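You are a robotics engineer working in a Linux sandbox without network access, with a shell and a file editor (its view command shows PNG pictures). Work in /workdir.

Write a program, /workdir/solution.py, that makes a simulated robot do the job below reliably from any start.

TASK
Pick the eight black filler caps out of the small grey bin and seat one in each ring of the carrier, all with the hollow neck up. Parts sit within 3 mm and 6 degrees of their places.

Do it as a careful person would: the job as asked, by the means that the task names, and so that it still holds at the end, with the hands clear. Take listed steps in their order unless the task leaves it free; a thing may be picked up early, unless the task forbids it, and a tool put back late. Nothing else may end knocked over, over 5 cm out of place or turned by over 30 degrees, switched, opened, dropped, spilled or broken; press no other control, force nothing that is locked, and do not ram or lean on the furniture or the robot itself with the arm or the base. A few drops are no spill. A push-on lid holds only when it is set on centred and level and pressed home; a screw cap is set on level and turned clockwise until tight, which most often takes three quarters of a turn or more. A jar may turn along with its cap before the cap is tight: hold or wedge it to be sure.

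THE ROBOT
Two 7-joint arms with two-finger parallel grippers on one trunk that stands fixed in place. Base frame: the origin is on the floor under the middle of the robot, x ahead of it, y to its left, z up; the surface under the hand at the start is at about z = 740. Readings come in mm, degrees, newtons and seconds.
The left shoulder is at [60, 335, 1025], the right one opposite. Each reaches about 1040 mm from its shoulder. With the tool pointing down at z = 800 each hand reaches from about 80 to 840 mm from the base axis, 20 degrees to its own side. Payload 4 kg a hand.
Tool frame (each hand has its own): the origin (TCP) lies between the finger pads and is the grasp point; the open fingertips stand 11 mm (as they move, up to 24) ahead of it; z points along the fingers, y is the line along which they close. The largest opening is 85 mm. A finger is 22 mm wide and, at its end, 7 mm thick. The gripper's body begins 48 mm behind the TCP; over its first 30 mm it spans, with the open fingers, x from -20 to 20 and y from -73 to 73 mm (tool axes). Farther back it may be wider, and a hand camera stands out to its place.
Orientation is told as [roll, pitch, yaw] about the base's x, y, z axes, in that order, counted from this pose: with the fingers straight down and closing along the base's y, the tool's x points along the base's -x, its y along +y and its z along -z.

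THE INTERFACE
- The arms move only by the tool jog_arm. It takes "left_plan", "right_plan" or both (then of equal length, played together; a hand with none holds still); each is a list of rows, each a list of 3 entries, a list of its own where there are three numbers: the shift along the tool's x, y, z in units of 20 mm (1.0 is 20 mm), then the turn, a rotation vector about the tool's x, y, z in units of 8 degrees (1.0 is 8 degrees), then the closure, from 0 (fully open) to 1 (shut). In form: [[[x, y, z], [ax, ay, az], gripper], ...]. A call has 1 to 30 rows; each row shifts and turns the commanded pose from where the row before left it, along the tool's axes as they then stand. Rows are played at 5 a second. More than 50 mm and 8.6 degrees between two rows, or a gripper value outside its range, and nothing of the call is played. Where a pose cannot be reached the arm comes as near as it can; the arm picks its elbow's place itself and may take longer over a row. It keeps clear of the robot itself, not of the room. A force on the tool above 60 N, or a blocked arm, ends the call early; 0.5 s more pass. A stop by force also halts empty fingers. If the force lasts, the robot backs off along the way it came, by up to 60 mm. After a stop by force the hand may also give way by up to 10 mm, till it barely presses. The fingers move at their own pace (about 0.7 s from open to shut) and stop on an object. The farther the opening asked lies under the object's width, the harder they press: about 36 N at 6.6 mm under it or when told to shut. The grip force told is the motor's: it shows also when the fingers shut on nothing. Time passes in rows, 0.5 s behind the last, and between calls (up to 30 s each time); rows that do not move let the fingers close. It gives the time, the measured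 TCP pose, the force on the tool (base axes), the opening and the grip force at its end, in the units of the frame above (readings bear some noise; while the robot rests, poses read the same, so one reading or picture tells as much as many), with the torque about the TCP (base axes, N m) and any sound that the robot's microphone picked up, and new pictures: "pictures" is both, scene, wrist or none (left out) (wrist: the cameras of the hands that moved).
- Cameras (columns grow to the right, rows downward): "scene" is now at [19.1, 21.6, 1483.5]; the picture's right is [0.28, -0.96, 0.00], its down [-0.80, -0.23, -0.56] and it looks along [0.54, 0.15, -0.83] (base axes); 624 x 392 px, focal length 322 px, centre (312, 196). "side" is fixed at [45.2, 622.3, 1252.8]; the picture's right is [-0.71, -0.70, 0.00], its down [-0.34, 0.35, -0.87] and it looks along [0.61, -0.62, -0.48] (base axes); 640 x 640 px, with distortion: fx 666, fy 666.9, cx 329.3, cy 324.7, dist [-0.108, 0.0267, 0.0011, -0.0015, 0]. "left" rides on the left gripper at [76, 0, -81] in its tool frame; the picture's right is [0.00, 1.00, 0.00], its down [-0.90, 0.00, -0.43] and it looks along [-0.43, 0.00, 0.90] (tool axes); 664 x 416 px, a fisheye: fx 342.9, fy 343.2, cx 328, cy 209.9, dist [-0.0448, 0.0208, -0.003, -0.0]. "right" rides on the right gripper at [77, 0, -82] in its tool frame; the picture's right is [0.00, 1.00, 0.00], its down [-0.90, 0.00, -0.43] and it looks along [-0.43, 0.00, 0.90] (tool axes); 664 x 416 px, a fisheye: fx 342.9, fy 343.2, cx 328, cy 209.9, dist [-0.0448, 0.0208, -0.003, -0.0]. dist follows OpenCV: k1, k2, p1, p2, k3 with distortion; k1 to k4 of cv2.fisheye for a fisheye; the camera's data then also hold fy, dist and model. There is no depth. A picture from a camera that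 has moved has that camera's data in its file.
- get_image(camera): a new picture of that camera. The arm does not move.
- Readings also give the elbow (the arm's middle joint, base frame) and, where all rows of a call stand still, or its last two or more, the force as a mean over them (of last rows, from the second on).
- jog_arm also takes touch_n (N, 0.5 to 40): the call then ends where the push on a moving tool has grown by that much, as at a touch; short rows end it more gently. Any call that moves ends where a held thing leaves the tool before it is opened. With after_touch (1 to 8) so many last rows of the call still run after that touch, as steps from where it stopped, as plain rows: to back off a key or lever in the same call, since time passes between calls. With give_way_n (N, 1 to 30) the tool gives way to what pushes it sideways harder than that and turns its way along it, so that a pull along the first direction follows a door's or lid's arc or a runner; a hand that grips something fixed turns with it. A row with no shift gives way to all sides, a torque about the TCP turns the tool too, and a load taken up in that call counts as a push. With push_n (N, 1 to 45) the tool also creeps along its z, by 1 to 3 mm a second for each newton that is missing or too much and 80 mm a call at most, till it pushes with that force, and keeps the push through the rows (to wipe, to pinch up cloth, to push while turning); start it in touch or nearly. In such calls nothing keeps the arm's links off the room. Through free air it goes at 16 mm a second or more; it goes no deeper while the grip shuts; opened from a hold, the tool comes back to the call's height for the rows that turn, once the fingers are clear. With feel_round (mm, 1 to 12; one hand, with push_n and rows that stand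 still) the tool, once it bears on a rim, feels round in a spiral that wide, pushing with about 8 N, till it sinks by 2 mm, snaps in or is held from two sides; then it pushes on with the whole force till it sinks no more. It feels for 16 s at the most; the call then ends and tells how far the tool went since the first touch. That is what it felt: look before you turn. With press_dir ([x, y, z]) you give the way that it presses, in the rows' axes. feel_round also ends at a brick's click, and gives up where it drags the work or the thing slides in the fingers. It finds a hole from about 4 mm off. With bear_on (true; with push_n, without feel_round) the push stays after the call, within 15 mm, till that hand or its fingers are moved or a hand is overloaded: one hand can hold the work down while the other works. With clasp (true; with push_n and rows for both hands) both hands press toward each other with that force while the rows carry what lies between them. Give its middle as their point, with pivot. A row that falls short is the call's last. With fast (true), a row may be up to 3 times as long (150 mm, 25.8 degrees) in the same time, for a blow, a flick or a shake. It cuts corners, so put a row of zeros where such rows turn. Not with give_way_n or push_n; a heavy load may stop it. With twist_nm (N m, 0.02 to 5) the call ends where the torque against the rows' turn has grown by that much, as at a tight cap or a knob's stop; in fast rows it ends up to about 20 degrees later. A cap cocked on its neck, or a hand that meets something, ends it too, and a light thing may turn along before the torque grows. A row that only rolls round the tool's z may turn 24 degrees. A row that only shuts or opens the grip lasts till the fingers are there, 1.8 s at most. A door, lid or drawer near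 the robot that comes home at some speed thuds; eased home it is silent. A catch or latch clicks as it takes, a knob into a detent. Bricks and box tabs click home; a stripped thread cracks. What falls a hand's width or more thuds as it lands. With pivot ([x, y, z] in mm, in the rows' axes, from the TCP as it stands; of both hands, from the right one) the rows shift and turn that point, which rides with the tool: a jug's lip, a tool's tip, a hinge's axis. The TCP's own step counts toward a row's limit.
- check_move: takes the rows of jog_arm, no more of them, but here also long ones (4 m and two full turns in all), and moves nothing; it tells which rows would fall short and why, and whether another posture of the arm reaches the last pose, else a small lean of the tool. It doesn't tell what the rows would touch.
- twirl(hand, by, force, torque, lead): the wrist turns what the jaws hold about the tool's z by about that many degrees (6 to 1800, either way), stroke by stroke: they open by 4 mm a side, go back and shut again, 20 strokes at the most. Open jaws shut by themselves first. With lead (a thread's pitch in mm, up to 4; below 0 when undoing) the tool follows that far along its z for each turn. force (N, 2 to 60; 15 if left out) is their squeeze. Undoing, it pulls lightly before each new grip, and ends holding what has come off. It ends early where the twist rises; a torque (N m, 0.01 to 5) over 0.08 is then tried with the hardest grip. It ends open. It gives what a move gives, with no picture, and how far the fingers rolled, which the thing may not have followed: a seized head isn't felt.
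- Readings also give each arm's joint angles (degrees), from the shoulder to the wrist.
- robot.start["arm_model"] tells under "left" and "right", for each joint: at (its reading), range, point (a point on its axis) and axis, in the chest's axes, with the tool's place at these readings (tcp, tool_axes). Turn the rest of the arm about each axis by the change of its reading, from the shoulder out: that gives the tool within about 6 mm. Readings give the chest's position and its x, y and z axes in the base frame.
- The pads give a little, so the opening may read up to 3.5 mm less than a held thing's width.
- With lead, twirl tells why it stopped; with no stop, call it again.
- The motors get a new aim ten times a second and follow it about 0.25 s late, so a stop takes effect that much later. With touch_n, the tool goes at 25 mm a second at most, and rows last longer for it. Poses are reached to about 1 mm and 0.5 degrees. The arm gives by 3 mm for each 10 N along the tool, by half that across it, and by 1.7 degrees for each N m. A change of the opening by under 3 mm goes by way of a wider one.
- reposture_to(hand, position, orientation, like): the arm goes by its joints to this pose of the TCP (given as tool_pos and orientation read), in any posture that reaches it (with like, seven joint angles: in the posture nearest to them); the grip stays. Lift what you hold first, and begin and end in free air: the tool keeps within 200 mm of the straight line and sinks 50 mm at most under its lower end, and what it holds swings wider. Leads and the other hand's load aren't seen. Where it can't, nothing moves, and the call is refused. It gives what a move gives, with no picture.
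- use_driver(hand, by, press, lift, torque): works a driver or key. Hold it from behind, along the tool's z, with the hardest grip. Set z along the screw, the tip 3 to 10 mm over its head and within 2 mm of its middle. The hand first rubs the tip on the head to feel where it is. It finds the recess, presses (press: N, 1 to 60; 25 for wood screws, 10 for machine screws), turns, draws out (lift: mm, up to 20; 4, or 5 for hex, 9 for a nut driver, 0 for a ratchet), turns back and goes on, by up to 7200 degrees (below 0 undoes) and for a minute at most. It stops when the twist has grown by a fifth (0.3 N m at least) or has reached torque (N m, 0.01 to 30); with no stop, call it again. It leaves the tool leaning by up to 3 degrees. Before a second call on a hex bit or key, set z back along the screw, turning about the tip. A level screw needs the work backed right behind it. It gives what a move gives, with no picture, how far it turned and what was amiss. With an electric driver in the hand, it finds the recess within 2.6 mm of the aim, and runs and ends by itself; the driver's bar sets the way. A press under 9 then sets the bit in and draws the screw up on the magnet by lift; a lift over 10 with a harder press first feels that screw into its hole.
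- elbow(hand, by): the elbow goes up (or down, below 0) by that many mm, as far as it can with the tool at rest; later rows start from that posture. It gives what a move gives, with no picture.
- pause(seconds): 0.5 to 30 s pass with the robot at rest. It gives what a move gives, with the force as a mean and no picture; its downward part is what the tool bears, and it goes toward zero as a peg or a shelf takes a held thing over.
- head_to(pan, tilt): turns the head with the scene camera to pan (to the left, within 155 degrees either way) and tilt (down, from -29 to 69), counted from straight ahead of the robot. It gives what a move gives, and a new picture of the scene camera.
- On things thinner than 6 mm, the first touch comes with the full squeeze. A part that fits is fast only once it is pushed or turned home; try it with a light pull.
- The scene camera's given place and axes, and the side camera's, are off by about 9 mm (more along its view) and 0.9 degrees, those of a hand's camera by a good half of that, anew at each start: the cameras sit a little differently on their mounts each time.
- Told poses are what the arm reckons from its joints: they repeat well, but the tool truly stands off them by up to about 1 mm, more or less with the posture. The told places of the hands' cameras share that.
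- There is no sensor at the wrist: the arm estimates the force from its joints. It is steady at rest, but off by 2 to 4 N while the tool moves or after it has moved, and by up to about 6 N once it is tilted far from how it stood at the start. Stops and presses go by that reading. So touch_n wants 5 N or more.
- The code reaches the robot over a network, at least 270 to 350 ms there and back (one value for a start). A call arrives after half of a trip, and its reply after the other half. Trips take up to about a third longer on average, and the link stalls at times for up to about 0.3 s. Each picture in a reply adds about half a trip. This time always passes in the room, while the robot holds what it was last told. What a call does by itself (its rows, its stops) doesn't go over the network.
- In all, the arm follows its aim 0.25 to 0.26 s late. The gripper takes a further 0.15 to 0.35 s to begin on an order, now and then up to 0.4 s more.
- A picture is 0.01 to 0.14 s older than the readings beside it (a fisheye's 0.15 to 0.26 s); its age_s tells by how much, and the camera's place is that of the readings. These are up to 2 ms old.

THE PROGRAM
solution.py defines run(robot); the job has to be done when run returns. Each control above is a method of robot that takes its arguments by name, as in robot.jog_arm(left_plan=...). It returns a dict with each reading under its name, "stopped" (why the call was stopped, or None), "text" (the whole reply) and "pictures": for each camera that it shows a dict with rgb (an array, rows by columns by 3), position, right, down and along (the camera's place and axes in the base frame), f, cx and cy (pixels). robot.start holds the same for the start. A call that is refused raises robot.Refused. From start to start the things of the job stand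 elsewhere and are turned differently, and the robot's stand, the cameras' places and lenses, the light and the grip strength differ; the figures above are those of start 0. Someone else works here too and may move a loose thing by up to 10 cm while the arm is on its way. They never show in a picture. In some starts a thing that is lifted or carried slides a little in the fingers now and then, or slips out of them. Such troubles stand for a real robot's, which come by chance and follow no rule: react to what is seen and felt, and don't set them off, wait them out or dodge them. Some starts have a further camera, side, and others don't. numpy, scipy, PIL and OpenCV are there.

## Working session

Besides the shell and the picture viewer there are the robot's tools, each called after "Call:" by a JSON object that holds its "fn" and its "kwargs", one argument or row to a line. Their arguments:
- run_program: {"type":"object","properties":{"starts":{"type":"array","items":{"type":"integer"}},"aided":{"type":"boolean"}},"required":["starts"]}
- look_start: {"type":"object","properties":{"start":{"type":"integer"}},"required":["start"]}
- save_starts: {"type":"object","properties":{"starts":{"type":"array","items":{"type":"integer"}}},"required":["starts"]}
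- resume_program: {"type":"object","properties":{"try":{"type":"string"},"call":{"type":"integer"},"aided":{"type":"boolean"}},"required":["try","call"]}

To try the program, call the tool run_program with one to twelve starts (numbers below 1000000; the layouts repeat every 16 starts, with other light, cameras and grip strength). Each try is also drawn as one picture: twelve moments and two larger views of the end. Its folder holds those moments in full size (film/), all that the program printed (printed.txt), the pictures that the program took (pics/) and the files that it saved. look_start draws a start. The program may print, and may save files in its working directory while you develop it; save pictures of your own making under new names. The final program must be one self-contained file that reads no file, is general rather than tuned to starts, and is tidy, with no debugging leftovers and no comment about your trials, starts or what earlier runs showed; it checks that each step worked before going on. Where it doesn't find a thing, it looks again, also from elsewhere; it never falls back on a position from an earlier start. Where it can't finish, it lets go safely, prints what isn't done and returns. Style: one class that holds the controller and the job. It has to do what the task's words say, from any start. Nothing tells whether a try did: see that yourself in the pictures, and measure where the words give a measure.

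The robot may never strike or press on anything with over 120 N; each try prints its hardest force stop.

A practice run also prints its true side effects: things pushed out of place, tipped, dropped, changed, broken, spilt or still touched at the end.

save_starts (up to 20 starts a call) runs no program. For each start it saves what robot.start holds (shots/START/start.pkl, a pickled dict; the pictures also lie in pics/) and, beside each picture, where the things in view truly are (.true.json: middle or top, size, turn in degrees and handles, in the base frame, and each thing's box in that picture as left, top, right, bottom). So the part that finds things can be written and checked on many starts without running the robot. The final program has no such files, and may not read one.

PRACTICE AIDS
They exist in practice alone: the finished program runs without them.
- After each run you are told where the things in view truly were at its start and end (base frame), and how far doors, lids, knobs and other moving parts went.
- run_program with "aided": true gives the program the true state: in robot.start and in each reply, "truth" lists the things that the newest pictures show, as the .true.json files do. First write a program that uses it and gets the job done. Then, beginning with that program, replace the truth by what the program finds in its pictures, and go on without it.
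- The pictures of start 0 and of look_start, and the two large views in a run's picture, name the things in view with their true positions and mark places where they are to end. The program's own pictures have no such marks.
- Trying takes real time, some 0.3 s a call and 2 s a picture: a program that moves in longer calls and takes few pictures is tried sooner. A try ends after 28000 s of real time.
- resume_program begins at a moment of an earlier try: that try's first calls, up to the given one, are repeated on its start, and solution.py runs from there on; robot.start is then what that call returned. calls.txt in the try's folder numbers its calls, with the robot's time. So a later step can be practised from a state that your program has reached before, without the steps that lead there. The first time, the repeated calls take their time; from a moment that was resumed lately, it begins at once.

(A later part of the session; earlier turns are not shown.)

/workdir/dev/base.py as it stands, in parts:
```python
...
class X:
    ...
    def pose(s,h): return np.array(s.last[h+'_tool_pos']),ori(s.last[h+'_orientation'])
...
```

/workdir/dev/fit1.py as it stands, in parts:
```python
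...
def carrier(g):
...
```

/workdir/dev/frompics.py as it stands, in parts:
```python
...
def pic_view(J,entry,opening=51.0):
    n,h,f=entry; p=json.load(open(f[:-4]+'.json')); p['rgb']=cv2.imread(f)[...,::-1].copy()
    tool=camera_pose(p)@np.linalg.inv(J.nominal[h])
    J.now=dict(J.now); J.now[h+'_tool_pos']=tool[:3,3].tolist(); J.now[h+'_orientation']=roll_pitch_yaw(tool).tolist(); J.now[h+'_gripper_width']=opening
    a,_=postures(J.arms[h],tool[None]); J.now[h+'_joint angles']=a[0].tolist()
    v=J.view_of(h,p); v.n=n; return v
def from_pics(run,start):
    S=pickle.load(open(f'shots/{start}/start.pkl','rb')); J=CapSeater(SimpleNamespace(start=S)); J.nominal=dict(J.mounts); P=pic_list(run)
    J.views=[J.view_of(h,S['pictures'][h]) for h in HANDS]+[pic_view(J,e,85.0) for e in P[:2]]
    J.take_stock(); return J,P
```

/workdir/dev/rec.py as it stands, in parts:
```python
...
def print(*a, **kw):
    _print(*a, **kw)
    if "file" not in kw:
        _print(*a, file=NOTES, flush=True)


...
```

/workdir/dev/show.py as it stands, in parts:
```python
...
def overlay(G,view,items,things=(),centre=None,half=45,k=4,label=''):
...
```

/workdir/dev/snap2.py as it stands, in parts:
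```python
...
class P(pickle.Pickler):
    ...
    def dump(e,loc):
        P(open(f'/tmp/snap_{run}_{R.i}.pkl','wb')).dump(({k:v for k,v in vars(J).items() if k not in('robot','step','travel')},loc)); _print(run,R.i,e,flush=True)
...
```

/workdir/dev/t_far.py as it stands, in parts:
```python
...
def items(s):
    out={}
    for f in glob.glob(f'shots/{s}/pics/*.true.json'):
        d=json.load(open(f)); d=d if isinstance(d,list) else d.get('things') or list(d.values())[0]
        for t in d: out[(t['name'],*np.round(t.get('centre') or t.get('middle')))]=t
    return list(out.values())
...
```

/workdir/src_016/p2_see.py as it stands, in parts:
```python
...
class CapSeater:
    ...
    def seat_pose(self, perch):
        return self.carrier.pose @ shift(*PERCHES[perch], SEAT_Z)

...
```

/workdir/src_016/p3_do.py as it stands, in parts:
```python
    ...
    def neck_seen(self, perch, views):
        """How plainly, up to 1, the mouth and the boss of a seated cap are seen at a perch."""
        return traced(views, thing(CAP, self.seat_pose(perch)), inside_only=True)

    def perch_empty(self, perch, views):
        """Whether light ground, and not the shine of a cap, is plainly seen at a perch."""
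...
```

View /workdir/v/ends.png

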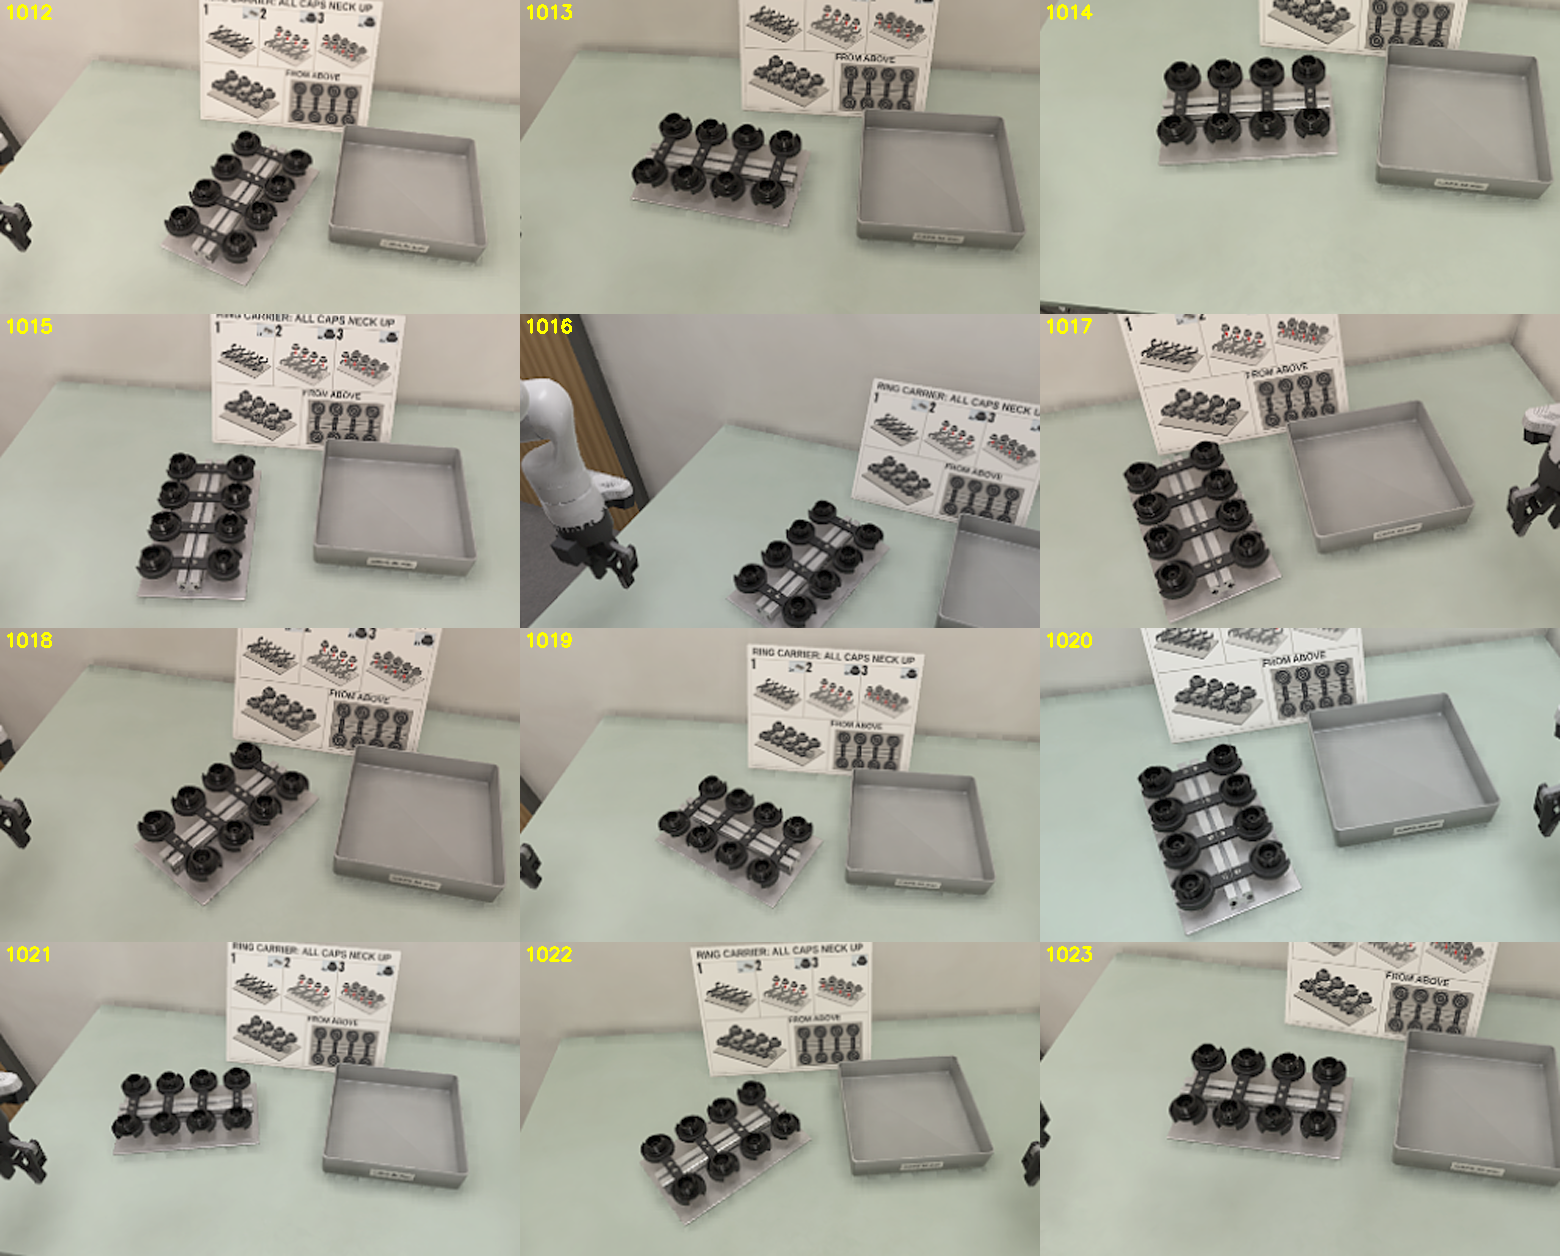

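View /workdir/runs/035_start1021/film.png

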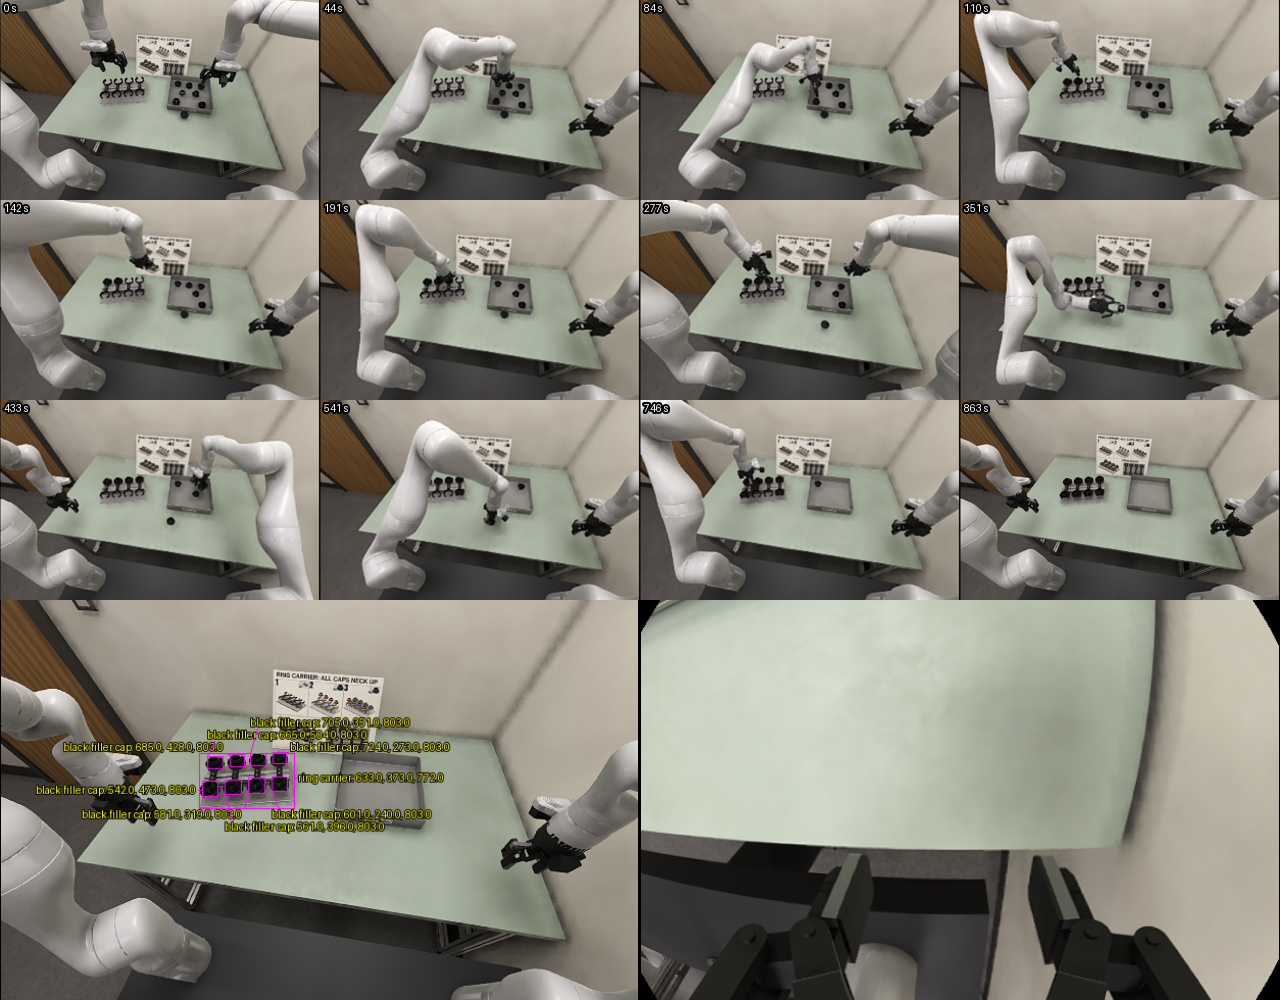

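Call:
{"fn": "run_program", "kwargs": {
  "starts": [1024,1025,1026,1027,1028,1029,1030,1031,1032,1033,1034,1035]
}}

```text
start 1024: the program ran to its end; ended at 523 s after 235 calls; force stops 0; side effects: none; picture: runs/036_start1024/film.png
truly, at the start (base frame, mm): ring carrier middle [588.0, 221.0, 772.0], turned 22.0 degrees; black filler cap middle [588.0, -22.0, 762.0], turned -70.0 degrees; black filler cap middle [593.0, -114.0, 762.0], turned 25.0 degrees; black filler cap middle [584.0, -200.0, 762.0], turned 160.0 degrees; black filler cap middle [671.0, -59.0, 762.0], turned 70.0 degrees; black filler cap middle [679.0, -157.0, 762.0], turned -140.0 degrees; black filler cap middle [791.0, -27.0, 762.0], turned 174.0 degrees; black filler cap middle [756.0, -108.0, 762.0], turned 115.0 degrees; black filler cap middle [758.0, -198.0, 762.0], turned 50.0 degrees; small parts bin middle [672.0, -110.0, 770.0], turned -90.0 degrees
truly, at the end (base frame, mm): ring carrier middle [588.0, 221.0, 772.0], turned 22.0 degrees; black filler cap middle [723.0, 207.0, 803.0], turned -42.0 degrees; black filler cap middle [676.0, 325.0, 803.0], turned -78.0 degrees; black filler cap middle [649.0, 177.0, 803.0], turned -84.0 degrees; black filler cap middle [501.0, 117.0, 803.0], turned 75.0 degrees; black filler cap middle [575.0, 147.0, 803.0], turned -126.0 degrees; black filler cap middle [528.0, 266.0, 803.0], turned -45.0 degrees; black filler cap middle [453.0, 235.0, 803.0], turned -173.0 degrees; black filler cap middle [602.0, 296.0, 803.0], turned -100.0 degrees
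Done: all caps were seen to sit in their rings.

start 1025: the program ran to its end; ended at 2688 s after 676 calls; force stops 0; side effects: none; picture: runs/036_start1025/film.png
truly, at the start (base frame, mm): ring carrier middle [640.0, 290.0, 772.0], turned 177.0 degrees; black filler cap middle [588.0, -22.0, 762.0], turned -70.0 degrees; black filler cap middle [486.0, 123.0, 757.0], turned -96.0 degrees; black filler cap middle [584.0, -200.0, 762.0], turned 160.0 degrees; black filler cap middle [671.0, -60.0, 762.0], turned 70.0 degrees; black filler cap middle [678.0, -158.0, 762.0], turned -140.0 degrees; black filler cap middle [773.0, 116.0, 757.0], turned -37.0 degrees; black filler cap middle [756.0, -108.0, 762.0], turned 115.0 degrees; black filler cap middle [769.0, -307.0, 757.0], turned -67.0 degrees; small parts bin middle [672.0, -110.0, 770.0], turned -90.0 degrees
truly, at the end (base frame, mm): ring carrier middle [640.0, 290.0, 772.0], turned 177.0 degrees; black filler cap middle [763.0, 349.0, 803.0], turned -16.0 degrees; black filler cap middle [677.0, 225.0, 803.0], turned -30.0 degrees; black filler cap middle [524.0, 359.0, 803.0], turned -63.0 degrees; black filler cap middle [683.0, 352.0, 803.0], turned 74.0 degrees; black filler cap middle [517.0, 233.0, 803.0], turned -78.0 degrees; black filler cap middle [596.0, 228.0, 803.0], turned 162.0 degrees; black filler cap middle [603.0, 356.0, 803.0], turned 119.0 degrees; black filler cap middle [757.0, 219.0, 803.0], turned -95.0 degrees
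Looking again: no loose cap is found within reach.
Looking again: no loose cap is found within reach.
Looking again: no loose cap is found within reach.
Looking again: no loose cap is found within reach.
Looking again: no loose cap is found within reach.
Looking again: the right hand did not get hold of the cap.
Looking again: the left hand did not get hold of the cap.
Looking again: no loose cap is found within reach.
Looking again: the right hand did not get hold of the cap.
Looking again: the left hand did not get hold of the cap.
Looking again: the right hand did not get hold of the cap.
Looking again: no loose cap is found within reach.
Looking again: the right hand did not get hold of the cap.
Not done: 1 rings are not seen to hold a cap.

start 1026: the program ran to its end; ended at 587 s after 261 calls; force stops 0; side effects: none; picture: runs/036_start1026/film.png
truly, at the start (base frame, mm): ring carrier middle [612.0, 370.0, 772.0], turned -111.0 degrees; black filler cap middle [538.0, 28.0, 762.0], turned -70.0 degrees; black filler cap middle [842.0, -144.0, 757.0], turned -149.0 degrees; black filler cap middle [534.0, -150.0, 762.0], turned 160.0 degrees; black filler cap middle [621.0, -10.0, 762.0], turned 70.0 degrees; black filler cap middle [628.0, -108.0, 762.0], turned -140.0 degrees; black filler cap middle [710.0, 29.0, 762.0], turned -20.0 degrees; black filler cap middle [706.0, -58.0, 762.0], turned 115.0 degrees; black filler cap middle [481.0, -257.0, 757.0], turned 126.0 degrees; small parts bin middle [622.0, -60.0, 770.0], turned -90.0 degrees
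truly, at the end (base frame, mm): ring carrier middle [612.0, 370.0, 772.0], turned -111.0 degrees; black filler cap middle [714.0, 461.0, 803.0], turned -7.0 degrees; black filler cap middle [538.0, 355.0, 803.0], turned -170.0 degrees; black filler cap middle [629.0, 235.0, 803.0], turned -66.0 degrees; black filler cap middle [686.0, 385.0, 803.0], turned 145.0 degrees; black filler cap middle [511.0, 281.0, 803.0], turned -111.0 degrees; black filler cap middle [567.0, 430.0, 803.0], turned 129.0 degrees; black filler cap middle [659.0, 310.0, 803.0], turned 151.0 degrees; black filler cap middle [595.0, 505.0, 803.0], turned -178.0 degrees
Done: all caps were seen to sit in their rings.

start 1027: the program ran to its end; ended at 574 s after 263 calls; force stops 0; side effects: none; picture: runs/036_start1027/film.png
truly, at the start (base frame, mm): ring carrier middle [587.0, 321.0, 772.0], turned 72.0 degrees; black filler cap middle [538.0, -72.0, 762.0], turned -70.0 degrees; black filler cap middle [543.0, -164.0, 762.0], turned 25.0 degrees; black filler cap middle [534.0, -250.0, 762.0], turned 160.0 degrees; black filler cap middle [621.0, -110.0, 762.0], turned 70.0 degrees; black filler cap middle [628.0, -208.0, 762.0], turned -140.0 degrees; black filler cap middle [578.0, 65.0, 757.0], turned 140.0 degrees; black filler cap middle [706.0, -158.0, 762.0], turned 115.0 degrees; black filler cap middle [382.0, -269.0, 757.0], turned -117.0 degrees; small parts bin middle [622.0, -160.0, 770.0], turned -90.0 degrees
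truly, at the end (base frame, mm): ring carrier middle [587.0, 321.0, 772.0], turned 72.0 degrees; black filler cap middle [684.0, 416.0, 803.0], turned -20.0 degrees; black filler cap middle [514.0, 302.0, 803.0], turned -42.0 degrees; black filler cap middle [636.0, 264.0, 803.0], turned -62.0 degrees; black filler cap middle [612.0, 187.0, 803.0], turned -33.0 degrees; black filler cap middle [491.0, 226.0, 803.0], turned -48.0 degrees; black filler cap middle [562.0, 455.0, 803.0], turned -112.0 degrees; black filler cap middle [661.0, 340.0, 803.0], turned 149.0 degrees; black filler cap middle [538.0, 379.0, 803.0], turned -20.0 degrees; small parts bin middle [622.0, -160.0, 770.0], turned -90.0 degrees
Done: all caps were seen to sit in their rings.

start 1028: the program ran to its end; ended at 534 s after 248 calls; force stops 0; side effects: none; picture: runs/036_start1028/film.png
truly, at the start (base frame, mm): ring carrier middle [585.0, 224.0, 772.0], turned 163.0 degrees; black filler cap middle [588.0, -22.0, 762.0], turned -70.0 degrees; black filler cap middle [565.0, -309.0, 757.0], turned 102.0 degrees; black filler cap middle [584.0, -200.0, 762.0], turned 160.0 degrees; black filler cap middle [671.0, -59.0, 762.0], turned 70.0 degrees; black filler cap middle [679.0, -157.0, 762.0], turned -140.0 degrees; black filler cap middle [760.0, -21.0, 762.0], turned -20.0 degrees; black filler cap middle [756.0, -108.0, 762.0], turned 115.0 degrees; black filler cap middle [780.0, -299.0, 757.0], turned -89.0 degrees; small parts bin middle [672.0, -110.0, 770.0], turned -90.0 degrees
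truly, at the end (base frame, mm): ring carrier middle [585.0, 224.0, 772.0], turned 163.0 degrees; black filler cap middle [642.0, 273.0, 803.0], turned -32.0 degrees; black filler cap middle [681.0, 126.0, 803.0], turned 118.0 degrees; black filler cap middle [488.0, 320.0, 803.0], turned -63.0 degrees; black filler cap middle [718.0, 250.0, 803.0], turned 74.0 degrees; black filler cap middle [565.0, 297.0, 803.0], turned -62.0 degrees; black filler cap middle [451.0, 198.0, 803.0], turned 36.0 degrees; black filler cap middle [528.0, 174.0, 803.0], turned 120.0 degrees; black filler cap middle [604.0, 151.0, 803.0], turned 134.0 degrees
Done: all caps were seen to sit in their rings.

start 1029: the program ran to its end; ended at 542 s after 236 calls; force stops 0; side effects: none; picture: runs/036_start1029/film.png
truly, at the start (base frame, mm): ring carrier middle [604.0, 271.0, 772.0], turned 83.0 degrees; black filler cap middle [538.0, -72.0, 762.0], turned -70.0 degrees; black filler cap middle [394.0, -197.0, 757.0], turned 0.0 degrees; black filler cap middle [534.0, -250.0, 762.0], turned 160.0 degrees; black filler cap middle [621.0, -109.0, 762.0], turned 70.0 degrees; black filler cap middle [629.0, -207.0, 762.0], turned -140.0 degrees; black filler cap middle [854.0, -268.0, 757.0], turned -94.0 degrees; black filler cap middle [706.0, -158.0, 762.0], turned 115.0 degrees; black filler cap middle [598.0, -357.0, 757.0], turned -46.0 degrees; small parts bin middle [622.0, -160.0, 770.0], turned -90.0 degrees; leaflet middle [897.0, 61.0, 873.0], turned -90.0 degrees
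truly, at the end (base frame, mm): ring carrier middle [604.0, 271.0, 772.0], turned 83.0 degrees; black filler cap middle [673.0, 302.0, 803.0], turned -29.0 degrees; black filler cap middle [546.0, 319.0, 803.0], turned 92.0 degrees; black filler cap middle [653.0, 144.0, 803.0], turned -82.0 degrees; black filler cap middle [683.0, 383.0, 803.0], turned 80.0 degrees; black filler cap middle [663.0, 223.0, 803.0], turned -81.0 degrees; black filler cap middle [536.0, 239.0, 803.0], turned -178.0 degrees; black filler cap middle [527.0, 160.0, 803.0], turned 67.0 degrees; black filler cap middle [556.0, 398.0, 803.0], turned 34.0 degrees; small parts bin middle [622.0, -160.0, 770.0], turned -90.0 degrees
Done: all caps were seen to sit in their rings.

start 1030: the program ran to its end; ended at 535 s after 252 calls; force stops 0; side effects: none; picture: runs/036_start1030/film.png
truly, at the start (base frame, mm): ring carrier middle [593.0, 242.0, 772.0], turned 101.0 degrees; black filler cap middle [538.0, -72.0, 762.0], turned -70.0 degrees; black filler cap middle [504.0, -154.0, 762.0], turned -7.0 degrees; black filler cap middle [534.0, -250.0, 762.0], turned 160.0 degrees; black filler cap middle [621.0, -109.0, 762.0], turned 70.0 degrees; black filler cap middle [629.0, -207.0, 762.0], turned -140.0 degrees; black filler cap middle [737.0, -47.0, 762.0], turned 143.0 degrees; black filler cap middle [706.0, -158.0, 762.0], turned 115.0 degrees; black filler cap middle [708.0, -248.0, 762.0], turned 50.0 degrees; small parts bin middle [622.0, -160.0, 770.0], turned -90.0 degrees
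truly, at the end (base frame, mm): ring carrier middle [593.0, 242.0, 772.0], turned 101.0 degrees; black filler cap middle [648.0, 293.0, 803.0], turned -33.0 degrees; black filler cap middle [507.0, 347.0, 803.0], turned -125.0 degrees; black filler cap middle [678.0, 136.0, 803.0], turned -65.0 degrees; black filler cap middle [633.0, 372.0, 803.0], turned 83.0 degrees; black filler cap middle [663.0, 215.0, 803.0], turned -64.0 degrees; black filler cap middle [538.0, 190.0, 803.0], turned -112.0 degrees; black filler cap middle [554.0, 112.0, 803.0], turned 174.0 degrees; black filler cap middle [523.0, 268.0, 803.0], turned -25.0 degrees; small parts bin middle [622.0, -160.0, 770.0], turned -90.0 degrees
Done: all caps were seen to sit in their rings.

start 1031: the program ran to its end; ended at 571 s after 251 calls; force stops 0; side effects: none; picture: runs/036_start1031/film.png
truly, at the start (base frame, mm): ring carrier middle [585.0, 264.0, 772.0], turned -176.0 degrees; black filler cap middle [588.0, -22.0, 762.0], turned -70.0 degrees; black filler cap middle [488.0, -113.0, 757.0], turned 53.0 degrees; black filler cap middle [584.0, -200.0, 762.0], turned 160.0 degrees; black filler cap middle [671.0, -60.0, 762.0], turned 70.0 degrees; black filler cap middle [679.0, -158.0, 762.0], turned -140.0 degrees; black filler cap middle [910.0, -176.0, 757.0], turned 14.0 degrees; black filler cap middle [756.0, -108.0, 762.0], turned 115.0 degrees; black filler cap middle [758.0, -198.0, 762.0], turned 50.0 degrees; small parts bin middle [672.0, -110.0, 770.0], turned -90.0 degrees
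truly, at the end (base frame, mm): ring carrier middle [585.0, 264.0, 772.0], turned -176.0 degrees; black filler cap middle [630.0, 203.0, 803.0], turned -54.0 degrees; black filler cap middle [701.0, 337.0, 803.0], turned -81.0 degrees; black filler cap middle [709.0, 209.0, 803.0], turned -59.0 degrees; black filler cap middle [470.0, 192.0, 803.0], turned 65.0 degrees; black filler cap middle [460.0, 319.0, 803.0], turned -54.0 degrees; black filler cap middle [540.0, 325.0, 803.0], turned 77.0 degrees; black filler cap middle [550.0, 198.0, 803.0], turned 65.0 degrees; black filler cap middle [621.0, 331.0, 803.0], turned -147.0 degrees
Done: all caps were seen to sit in their rings.

start 1032: the program ran to its end; ended at 536 s after 241 calls; force stops 0; side effects: none; picture: runs/036_start1032/film.png
truly, at the start (base frame, mm): ring carrier middle [578.0, 264.0, 772.0], turned -17.0 degrees; black filler cap middle [588.0, -72.0, 762.0], turned -70.0 degrees; black filler cap middle [570.0, -165.0, 762.0], turned -164.0 degrees; black filler cap middle [584.0, -250.0, 762.0], turned 160.0 degrees; black filler cap middle [671.0, -109.0, 762.0], turned 70.0 degrees; black filler cap middle [679.0, -207.0, 762.0], turned -140.0 degrees; black filler cap middle [760.0, -71.0, 762.0], turned -20.0 degrees; black filler cap middle [756.0, -158.0, 762.0], turned 115.0 degrees; black filler cap middle [758.0, -248.0, 762.0], turned 50.0 degrees; small parts bin middle [672.0, -160.0, 770.0], turned -90.0 degrees
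truly, at the end (base frame, mm): ring carrier middle [578.0, 264.0, 772.0], turned -17.0 degrees; black filler cap middle [635.0, 314.0, 803.0], turned -21.0 degrees; black filler cap middle [674.0, 168.0, 803.0], turned 110.0 degrees; black filler cap middle [482.0, 360.0, 803.0], turned -50.0 degrees; black filler cap middle [712.0, 291.0, 803.0], turned 78.0 degrees; black filler cap middle [558.0, 338.0, 803.0], turned -45.0 degrees; black filler cap middle [521.0, 214.0, 803.0], turned 20.0 degrees; black filler cap middle [445.0, 238.0, 803.0], turned -164.0 degrees; black filler cap middle [599.0, 191.0, 803.0], turned -18.0 degrees
Done: all caps were seen to sit in their rings.

start 1033: the program ran to its end; ended at 516 s after 241 calls; force stops 0; side effects: none; picture: runs/036_start1033/film.png
truly, at the start (base frame, mm): ring carrier middle [585.0, 92.0, 772.0], turned 12.0 degrees; black filler cap middle [538.0, -172.0, 762.0], turned -70.0 degrees; black filler cap middle [517.0, -450.0, 757.0], turned 85.0 degrees; black filler cap middle [534.0, -350.0, 762.0], turned 160.0 degrees; black filler cap middle [621.0, -209.0, 762.0], turned 70.0 degrees; black filler cap middle [629.0, -307.0, 762.0], turned -140.0 degrees; black filler cap middle [710.0, -171.0, 762.0], turned -20.0 degrees; black filler cap middle [706.0, -258.0, 762.0], turned 115.0 degrees; black filler cap middle [872.0, -345.0, 757.0], turned -80.0 degrees; small parts bin middle [622.0, -260.0, 770.0], turned -90.0 degrees; leaflet middle [894.0, -49.0, 873.0], turned -89.0 degrees
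truly, at the end (base frame, mm): ring carrier middle [585.0, 92.0, 772.0], turned 12.0 degrees; black filler cap middle [717.0, 55.0, 803.0], turned -85.0 degrees; black filler cap middle [688.0, 180.0, 803.0], turned -107.0 degrees; black filler cap middle [611.0, 163.0, 803.0], turned -99.0 degrees; black filler cap middle [482.0, 5.0, 803.0], turned 66.0 degrees; black filler cap middle [638.0, 38.0, 803.0], turned -99.0 degrees; black filler cap middle [532.0, 146.0, 803.0], turned 112.0 degrees; black filler cap middle [560.0, 21.0, 803.0], turned 116.0 degrees; black filler cap middle [453.0, 129.0, 803.0], turned 174.0 degrees; small parts bin middle [622.0, -260.0, 770.0], turned -90.0 degrees
Done: all caps were seen to sit in their rings.

start 1034: the program ran to its end; ended at 521 s after 246 calls; force stops 0; side effects: none; picture: runs/036_start1034/film.png
truly, at the start (base frame, mm): ring carrier middle [551.0, 261.0, 772.0], turned -28.0 degrees; black filler cap middle [538.0, -22.0, 762.0], turned -70.0 degrees; black filler cap middle [407.0, -36.0, 757.0], turned 163.0 degrees; black filler cap middle [534.0, -199.0, 762.0], turned 160.0 degrees; black filler cap middle [621.0, -59.0, 762.0], turned 70.0 degrees; black filler cap middle [629.0, -157.0, 762.0], turned -140.0 degrees; black filler cap middle [710.0, -21.0, 762.0], turned -20.0 degrees; black filler cap middle [706.0, -108.0, 762.0], turned 115.0 degrees; black filler cap middle [619.0, -295.0, 757.0], turned 94.0 degrees; small parts bin middle [622.0, -110.0, 770.0], turned -90.0 degrees
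truly, at the end (base frame, mm): ring carrier middle [551.0, 261.0, 772.0], turned -28.0 degrees; black filler cap middle [616.0, 299.0, 803.0], turned -65.0 degrees; black filler cap middle [485.0, 222.0, 803.0], turned 179.0 degrees; black filler cap middle [475.0, 373.0, 803.0], turned 169.0 degrees; black filler cap middle [687.0, 260.0, 803.0], turned 93.0 degrees; black filler cap middle [626.0, 147.0, 803.0], turned -116.0 degrees; black filler cap middle [415.0, 260.0, 803.0], turned 41.0 degrees; black filler cap middle [546.0, 336.0, 803.0], turned 121.0 degrees; black filler cap middle [557.0, 185.0, 803.0], turned 121.0 degrees; small parts bin middle [622.0, -110.0, 770.0], turned -90.0 degrees
Done: all caps were seen to sit in their rings.

start 1035: the program ran to its end; ended at 602 s after 258 calls; force stops 0; side effects: none; picture: runs/036_start1035/film.png
truly, at the start (base frame, mm): ring carrier middle [563.0, 235.0, 772.0], turned 64.0 degrees; black filler cap middle [538.0, -72.0, 762.0], turned -70.0 degrees; black filler cap middle [543.0, -164.0, 762.0], turned 25.0 degrees; black filler cap middle [534.0, -250.0, 762.0], turned 160.0 degrees; black filler cap middle [621.0, -109.0, 762.0], turned 70.0 degrees; black filler cap middle [629.0, -207.0, 762.0], turned -140.0 degrees; black filler cap middle [710.0, -71.0, 762.0], turned -20.0 degrees; black filler cap middle [706.0, -158.0, 762.0], turned 115.0 degrees; black filler cap middle [878.0, -227.0, 757.0], turned -69.0 degrees; small parts bin middle [622.0, -160.0, 770.0], turned -90.0 degrees; leaflet middle [897.0, 53.0, 873.0], turned -91.0 degrees
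truly, at the end (base frame, mm): ring carrier middle [563.0, 235.0, 772.0], turned 64.0 degrees; black filler cap middle [603.0, 171.0, 803.0], turned -116.0 degrees; black filler cap middle [673.0, 315.0, 803.0], turned -53.0 degrees; black filler cap middle [487.0, 227.0, 803.0], turned -82.0 degrees; black filler cap middle [569.0, 99.0, 803.0], turned 47.0 degrees; black filler cap middle [453.0, 155.0, 803.0], turned -73.0 degrees; black filler cap middle [558.0, 371.0, 803.0], turned 133.0 degrees; black filler cap middle [639.0, 243.0, 803.0], turned -79.0 degrees; black filler cap middle [522.0, 299.0, 803.0], turned -167.0 degrees; small parts bin middle [622.0, -160.0, 770.0], turned -90.0 degrees
Looking again: a cap slipped out of the right hand.
Done: all caps were seen to sit in their rings.
```

View /workdir/runs/036_start1025/film.png

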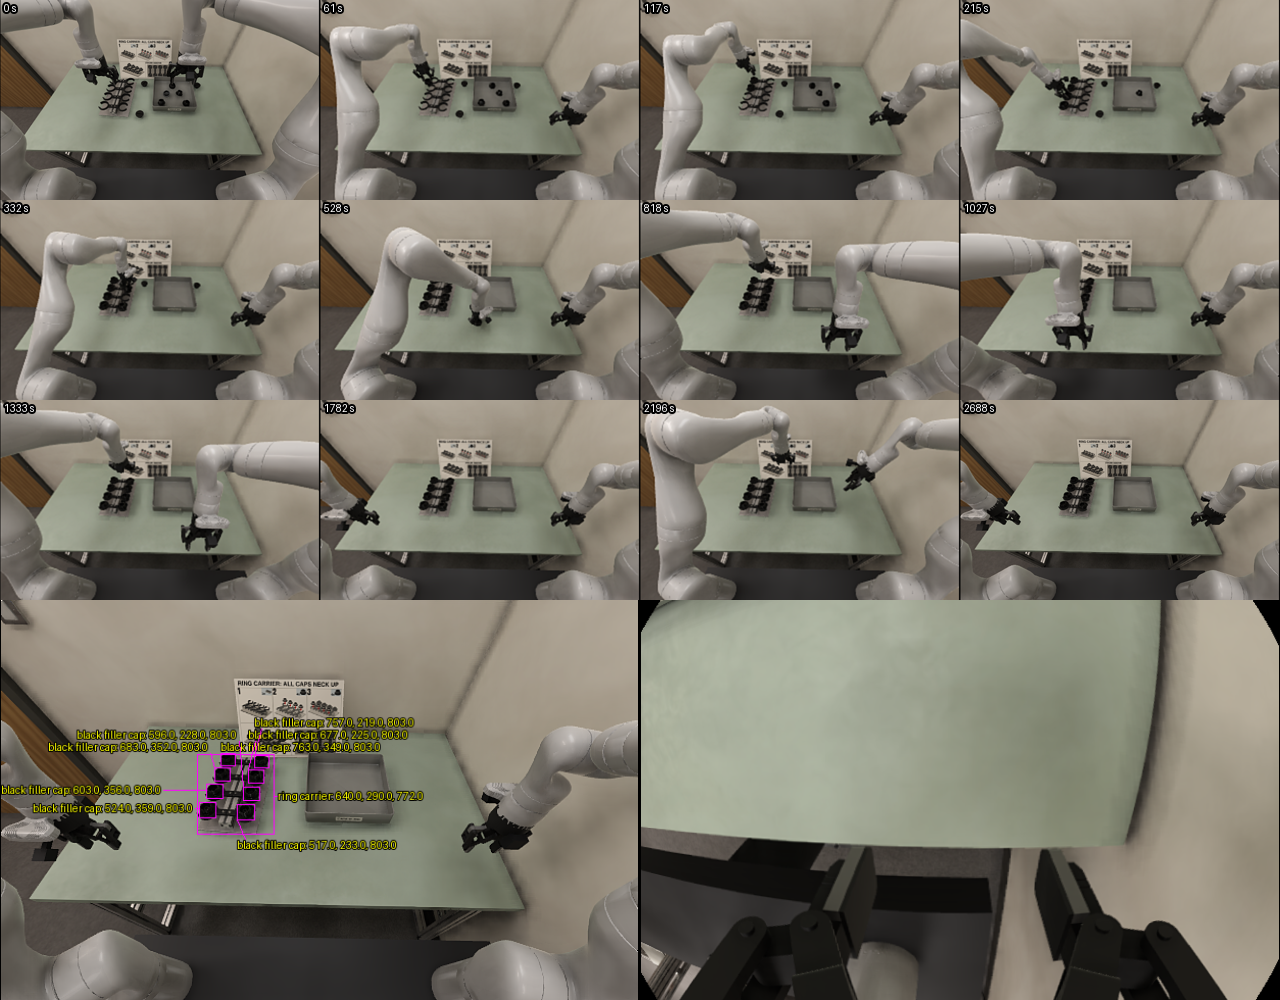

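```bash
cd /workdir; cat dev/frompics.py; ls runs/036_start1025/pics | grep png | tr '\n' ' '; echo; sed -n '225,330p' runs/036_start1025/calls.txt | awk '{printf "%s:%s:%s  ", $1,$2,substr($4,1,4)}'
```

```text
exec(open('/workdir/dev/lg.py').read())
import json,os
def pic_list(run):
    return [(int(os.path.basename(f)[:-4].split('_')[0]),os.path.basename(f)[:-4].split('_')[1],f) for f in sorted(glob.glob(f'runs/{run}/pics/*.png')) if not os.path.basename(f).startswith('000')]
def pic_view(J,entry,opening=51.0):
    n,h,f=entry; p=json.load(open(f[:-4]+'.json')); p['rgb']=cv2.imread(f)[...,::-1].copy()
    tool=camera_pose(p)@np.linalg.inv(J.nominal[h])
    J.now=dict(J.now); J.now[h+'_tool_pos']=tool[:3,3].tolist(); J.now[h+'_orientation']=roll_pitch_yaw(tool).tolist(); J.now[h+'_gripper_width']=opening
    a,_=postures(J.arms[h],tool[None]); J.now[h+'_joint angles']=a[0].tolist()
    v=J.view_of(h,p); v.n=n; return v
def from_pics(run,start):
    S=pickle.load(open(f'shots/{start}/start.pkl','rb')); J=CapSeater(SimpleNamespace(start=S)); J.nominal=dict(J.mounts); P=pic_list(run)
    J.views=[J.view_of(h,S['pictures'][h]) for h in HANDS]+[pic_view(J,e,85.0) for e in P[:2]]
    J.take_stock(); return J,P
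000_left.png 000_right.png 000_scene.png 000_side.png 006_left.png 010_right.png 017_left.png 021_left.png 029_left.png 033_left.png 039_left.png 044_left.png 048_left.png 056_left.png 060_left.png 066_left.png 072_right.png 076_right.png 084_right.png 087_right.png 093_right.png 102_left.png 106_left.png 113_left.png 116_left.png 122_left.png 128_right.png 131_right.png 138_right.png 142_right.png 147_right.png 152_right.png 155_right.png 165_left.png 168_right.png 179_left.png 182_left.png 188_left.png 192_left.png 195_left.png 205_left.png 208_right.png 219_right.png 222_right.png 227_right.png 232_right.png 235_right.png 246_left.png 248_right.png 259_left.png 262_left.png 267_left.png 273_left.png 277_left.png 281_left.png 284_left.png 291_left.png 294_left.png 299_left.png 303_left.png 306_right.png 309_left.png 313_right.png 316_left.png 321_right.png 324_left.png 328_right.png 332_left.png 336_right.png 341_left.png 345_right.png 349_left.png 352_right.png 355_left.png 358_right.png 362_left.png 366_right.png 369_left.png 373_right.png 376_left.png 381_right.png 386_left.png 390_right.png 393_left.png 397_right.png 400_left.png 403_right.png 406_left.png 410_right.png 414_left.png 417_right.png 420_left.png 424_right.png 429_left.png 433_right.png 437_left.png 440_right.png 443_left.png 446_right.png 449_left.png 454_right.png 457_left.png 460_right.png 463_left.png 468_right.png 472_left.png 476_right.png 480_left.png 483_right.png 486_left.png 489_right.png 492_left.png 496_right.png 500_left.png 503_right.png 506_left.png 510_right.png 515_left.png 519_right.png 522_left.png 525_right.png 529_left.png 532_right.png 535_left.png 539_right.png 542_left.png 545_right.png 549_left.png 553_right.png 557_right.png 560_right.png 568_left.png 571_right.png 576_left.png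 579_left.png 587_left.png 590_right.png 595_right.png 600_left.png 603_left.png 606_right.png 609_left.png 612_right.png 616_left.png 620_right.png 623_left.png 626_right.png 629_left.png 633_right.png 638_right.png 641_right.png 649_left.png 652_right.png 657_left.png 660_left.png 667_left.png 670_right.png 675_right.png 679_right.png 682_right.png 691_left.png 694_right.png 699_right.png 703_left.png 706_right.png 709_left.png 712_right.png 715_left.png 719_right.png 722_left.png 726_right.png 729_left.png 733_right.png 737_right.png 740_right.png 
225:490.7:paus  226:491.0:get_  227:499.1:jog_  228:500.5:jog_  229:502.6:jog_  230:503.9:paus  231:504.1:get_  232:507.7:repo  233:508.7:jog_  234:510.1:paus  235:510.3:get_  236:514.5:repo  237:515.5:jog_  238:516.8:paus  239:517.2:get_  240:520.5:jog_  241:521.8:paus  242:522.1:get_  243:527.8:jog_  244:529.9:jog_  245:531.9:jog_  246:536.1:repo  247:537.4:paus  248:537.6:get_  249:540.5:jog_  250:541.8:paus  251:542.1:get_  252:545.6:jog_  253:547.0:jog_  254:548.5:jog_  255:549.8:paus  256:550.1:get_  257:559.8:repo  258:561.1:paus  259:561.4:get_  260:565.6:repo  261:566.9:paus  262:567.2:get_  263:582.1:repo  264:583.4:paus  265:583.8:get_  266:591.4:repo  267:592.7:paus  268:593.0:get_  269:611.9:repo  270:613.2:paus  271:613.6:get_  272:618.1:repo  273:625.2:repo  274:626.5:paus  275:626.8:get_  276:656.6:repo  277:657.9:paus  278:658.2:get_  279:663.1:repo  280:664.4:paus  281:664.9:get_  282:701.1:repo  283:702.4:paus  284:702.7:get_  285:708.2:repo  286:714.2:repo  287:715.5:paus  288:715.8:get_  289:750.7:repo  290:766.4:repo  291:767.7:paus  292:768.0:get_  293:774.8:repo  294:782.5:repo  295:783.8:paus  296:784.1:get_  297:818.3:repo  298:819.6:paus  299:819.9:get_  300:829.8:repo  301:831.1:paus  302:831.4:get_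  303:845.8:repo  304:847.1:paus  305:847.4:get_  306:854.2:repo  307:855.6:paus  308:855.9:get_  309:874.7:repo  310:876.0:paus  311:876.3:get_  312:880.9:repo  313:887.9:repo  314:889.1:paus  315:889.5:get_  316:917.3:repo  317:918.6:paus  318:918.9:get_  319:923.8:repo  320:925.1:paus  321:925.4:get_  322:961.6:repo  323:962.9:paus  324:963.2:get_  325:968.7:repo  326:974.7:repo  327:976.0:paus  328:976.3:get_  329:1011.2:repo  330:1026.9:repo  
```

Call:
{"fn": "save_starts", "kwargs": {
  "starts": [1025]
}}

```text
shots/1025: start.pkl, pics/000_scene.true.json, pics/000_right.true.json, pics/000_left.true.json, pics/000_side.true.json
```

```bash
cd /workdir; cat > dev/t_1025.py <<'EOF'
exec(open('/workdir/dev/frompics.py').read())
J,P=from_pics('036_start1025',1025)
J.caps=[]; J.filled=set(range(8))
print([J.seat_pose(r)[:2,3].round().tolist() for r in range(8)])
V={e[0]:pic_view(J,e) for e in P if 240<=e[0]<=345}
for n,v in V.items():
    print(n,v.hand,v.pose[:3,3].round(),'neck',np.array([J.neck_seen(r,[v]) for r in range(8)]).__mul__(100).round(),'empty',[r for r in range(11) if J.perch_empty(r,[v])], 'p80',np.percentile(v.grey,80).round())
pickle.dump(None,open('/tmp/x','wb'))
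ims=[]
for n in (267,273,277,281,284,291,294,299):
    v=V[n]; ims.append(show.overlay(G,v,[],centre=J.carrier.pose[:3,3]+(0,0,60),half=190,k=1,label=str(n)))
cv2.imwrite('v/e.png',np.vstack([np.hstack(ims[:4]),np.hstack(ims[4:])]))
EOF
python3 dev/t_1025.py
```

```text
[[760.0, 349.0], [680.0, 353.0], [601.0, 356.0], [521.0, 359.0], [755.0, 221.0], [675.0, 225.0], [595.0, 228.0], [515.0, 231.0]]
246 left [508. 263. 871.] neck [0. 0. 0. 0. 0. 0. 0. 0.] empty [] p80 194.0
248 right [522. -46. 943.] neck [ 0.  0.  0.  0. 23. 35. 38. 50.] empty [9, 10] p80 197.0
259 left [776. 185. 991.] neck [ 0.  0.  0.  0. 11. 24.  0.  0.] empty [8] p80 172.0
262 left [777. 185. 960.] neck [ 0.  0.  0.  0. 14.  0.  0.  0.] empty [8] p80 164.0
267 left [408. -36. 991.] neck [0. 0. 0. 0. 0. 0. 0. 0.] empty [] p80 163.0
273 left [409. -35. 991.] neck [0. 0. 0. 0. 0. 0. 0. 0.] empty [] p80 148.0
277 left [675. 177. 954.] neck [74. 84. 82.  0. 13. 82.  0.  0.] empty [4, 8, 9] p80 163.0
281 left [374. -55. 969.] neck [0. 0. 0. 0. 0. 0. 0. 0.] empty [] p80 152.0
284 left [375. -54. 918.] neck [0. 0. 0. 0. 0. 0. 0. 0.] empty [] p80 139.0
291 left [686. 183. 969.] neck [76. 86. 90.  0.  8. 73.  0.  0.] empty [8, 9] p80 161.0
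294 left [686. 184. 937.] neck [ 0. 84.  0.  0. 19. 70.  0.  0.] empty [8, 9] p80 152.0
299 left [686. 184. 969.] neck [80. 86. 90.  0. 70. 71.  0.  0.] empty [8, 9] p80 161.0
303 left [ 644.  189. 1129.] neck [88. 96. 96. 23. 82. 62. 59. 82.] empty [8, 9] p80 164.0
306 right [ 644. -188. 1125.] neck [ 0.  0.  0.  0. 62. 67. 75. 76.] empty [] p80 173.0
309 left [ 531.  227. 1129.] neck [78. 89. 27. 91. 82. 75. 63. 70.] empty [8, 9, 10] p80 155.0
313 right [ 530. -228. 1124.] neck [0. 0. 0. 0. 0. 0. 0. 0.] empty [] p80 189.0
316 left [ 724.   89. 1129.] neck [84. 83. 82.  0. 81. 87.  0.  0.] empty [8, 9] p80 158.0
321 right [ 725.  -88. 1124.] neck [52. 58.  0.  0. 82. 74. 86.  0.] empty [8] p80 180.0
324 left [ 672.  387. 1129.] neck [75. 66. 64. 18. 65. 67. 79. 83.] empty [8, 9, 10] p80 184.0
328 right [ 672. -387. 1124.] neck [0. 0. 0. 0. 0. 0. 0. 0.] empty [] p80 187.0
332 left [ 414.  149. 1129.] neck [ 0.  0. 48. 84.  0.  0. 78. 62.] empty [9, 10] p80 173.0
336 right [ 415. -148. 1125.] neck [ 0.  0.  0.  0.  0. 47. 39. 46.] empty [] p80 185.0
341 left [ 154.  149. 1129.] neck [0. 0. 0. 0. 0. 0. 0. 0.] empty [] p80 150.0
345 right [ 157. -151. 1125.] neck [0. 0. 0. 0. 0. 0. 0. 0.] empty [] p80 159.0
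```

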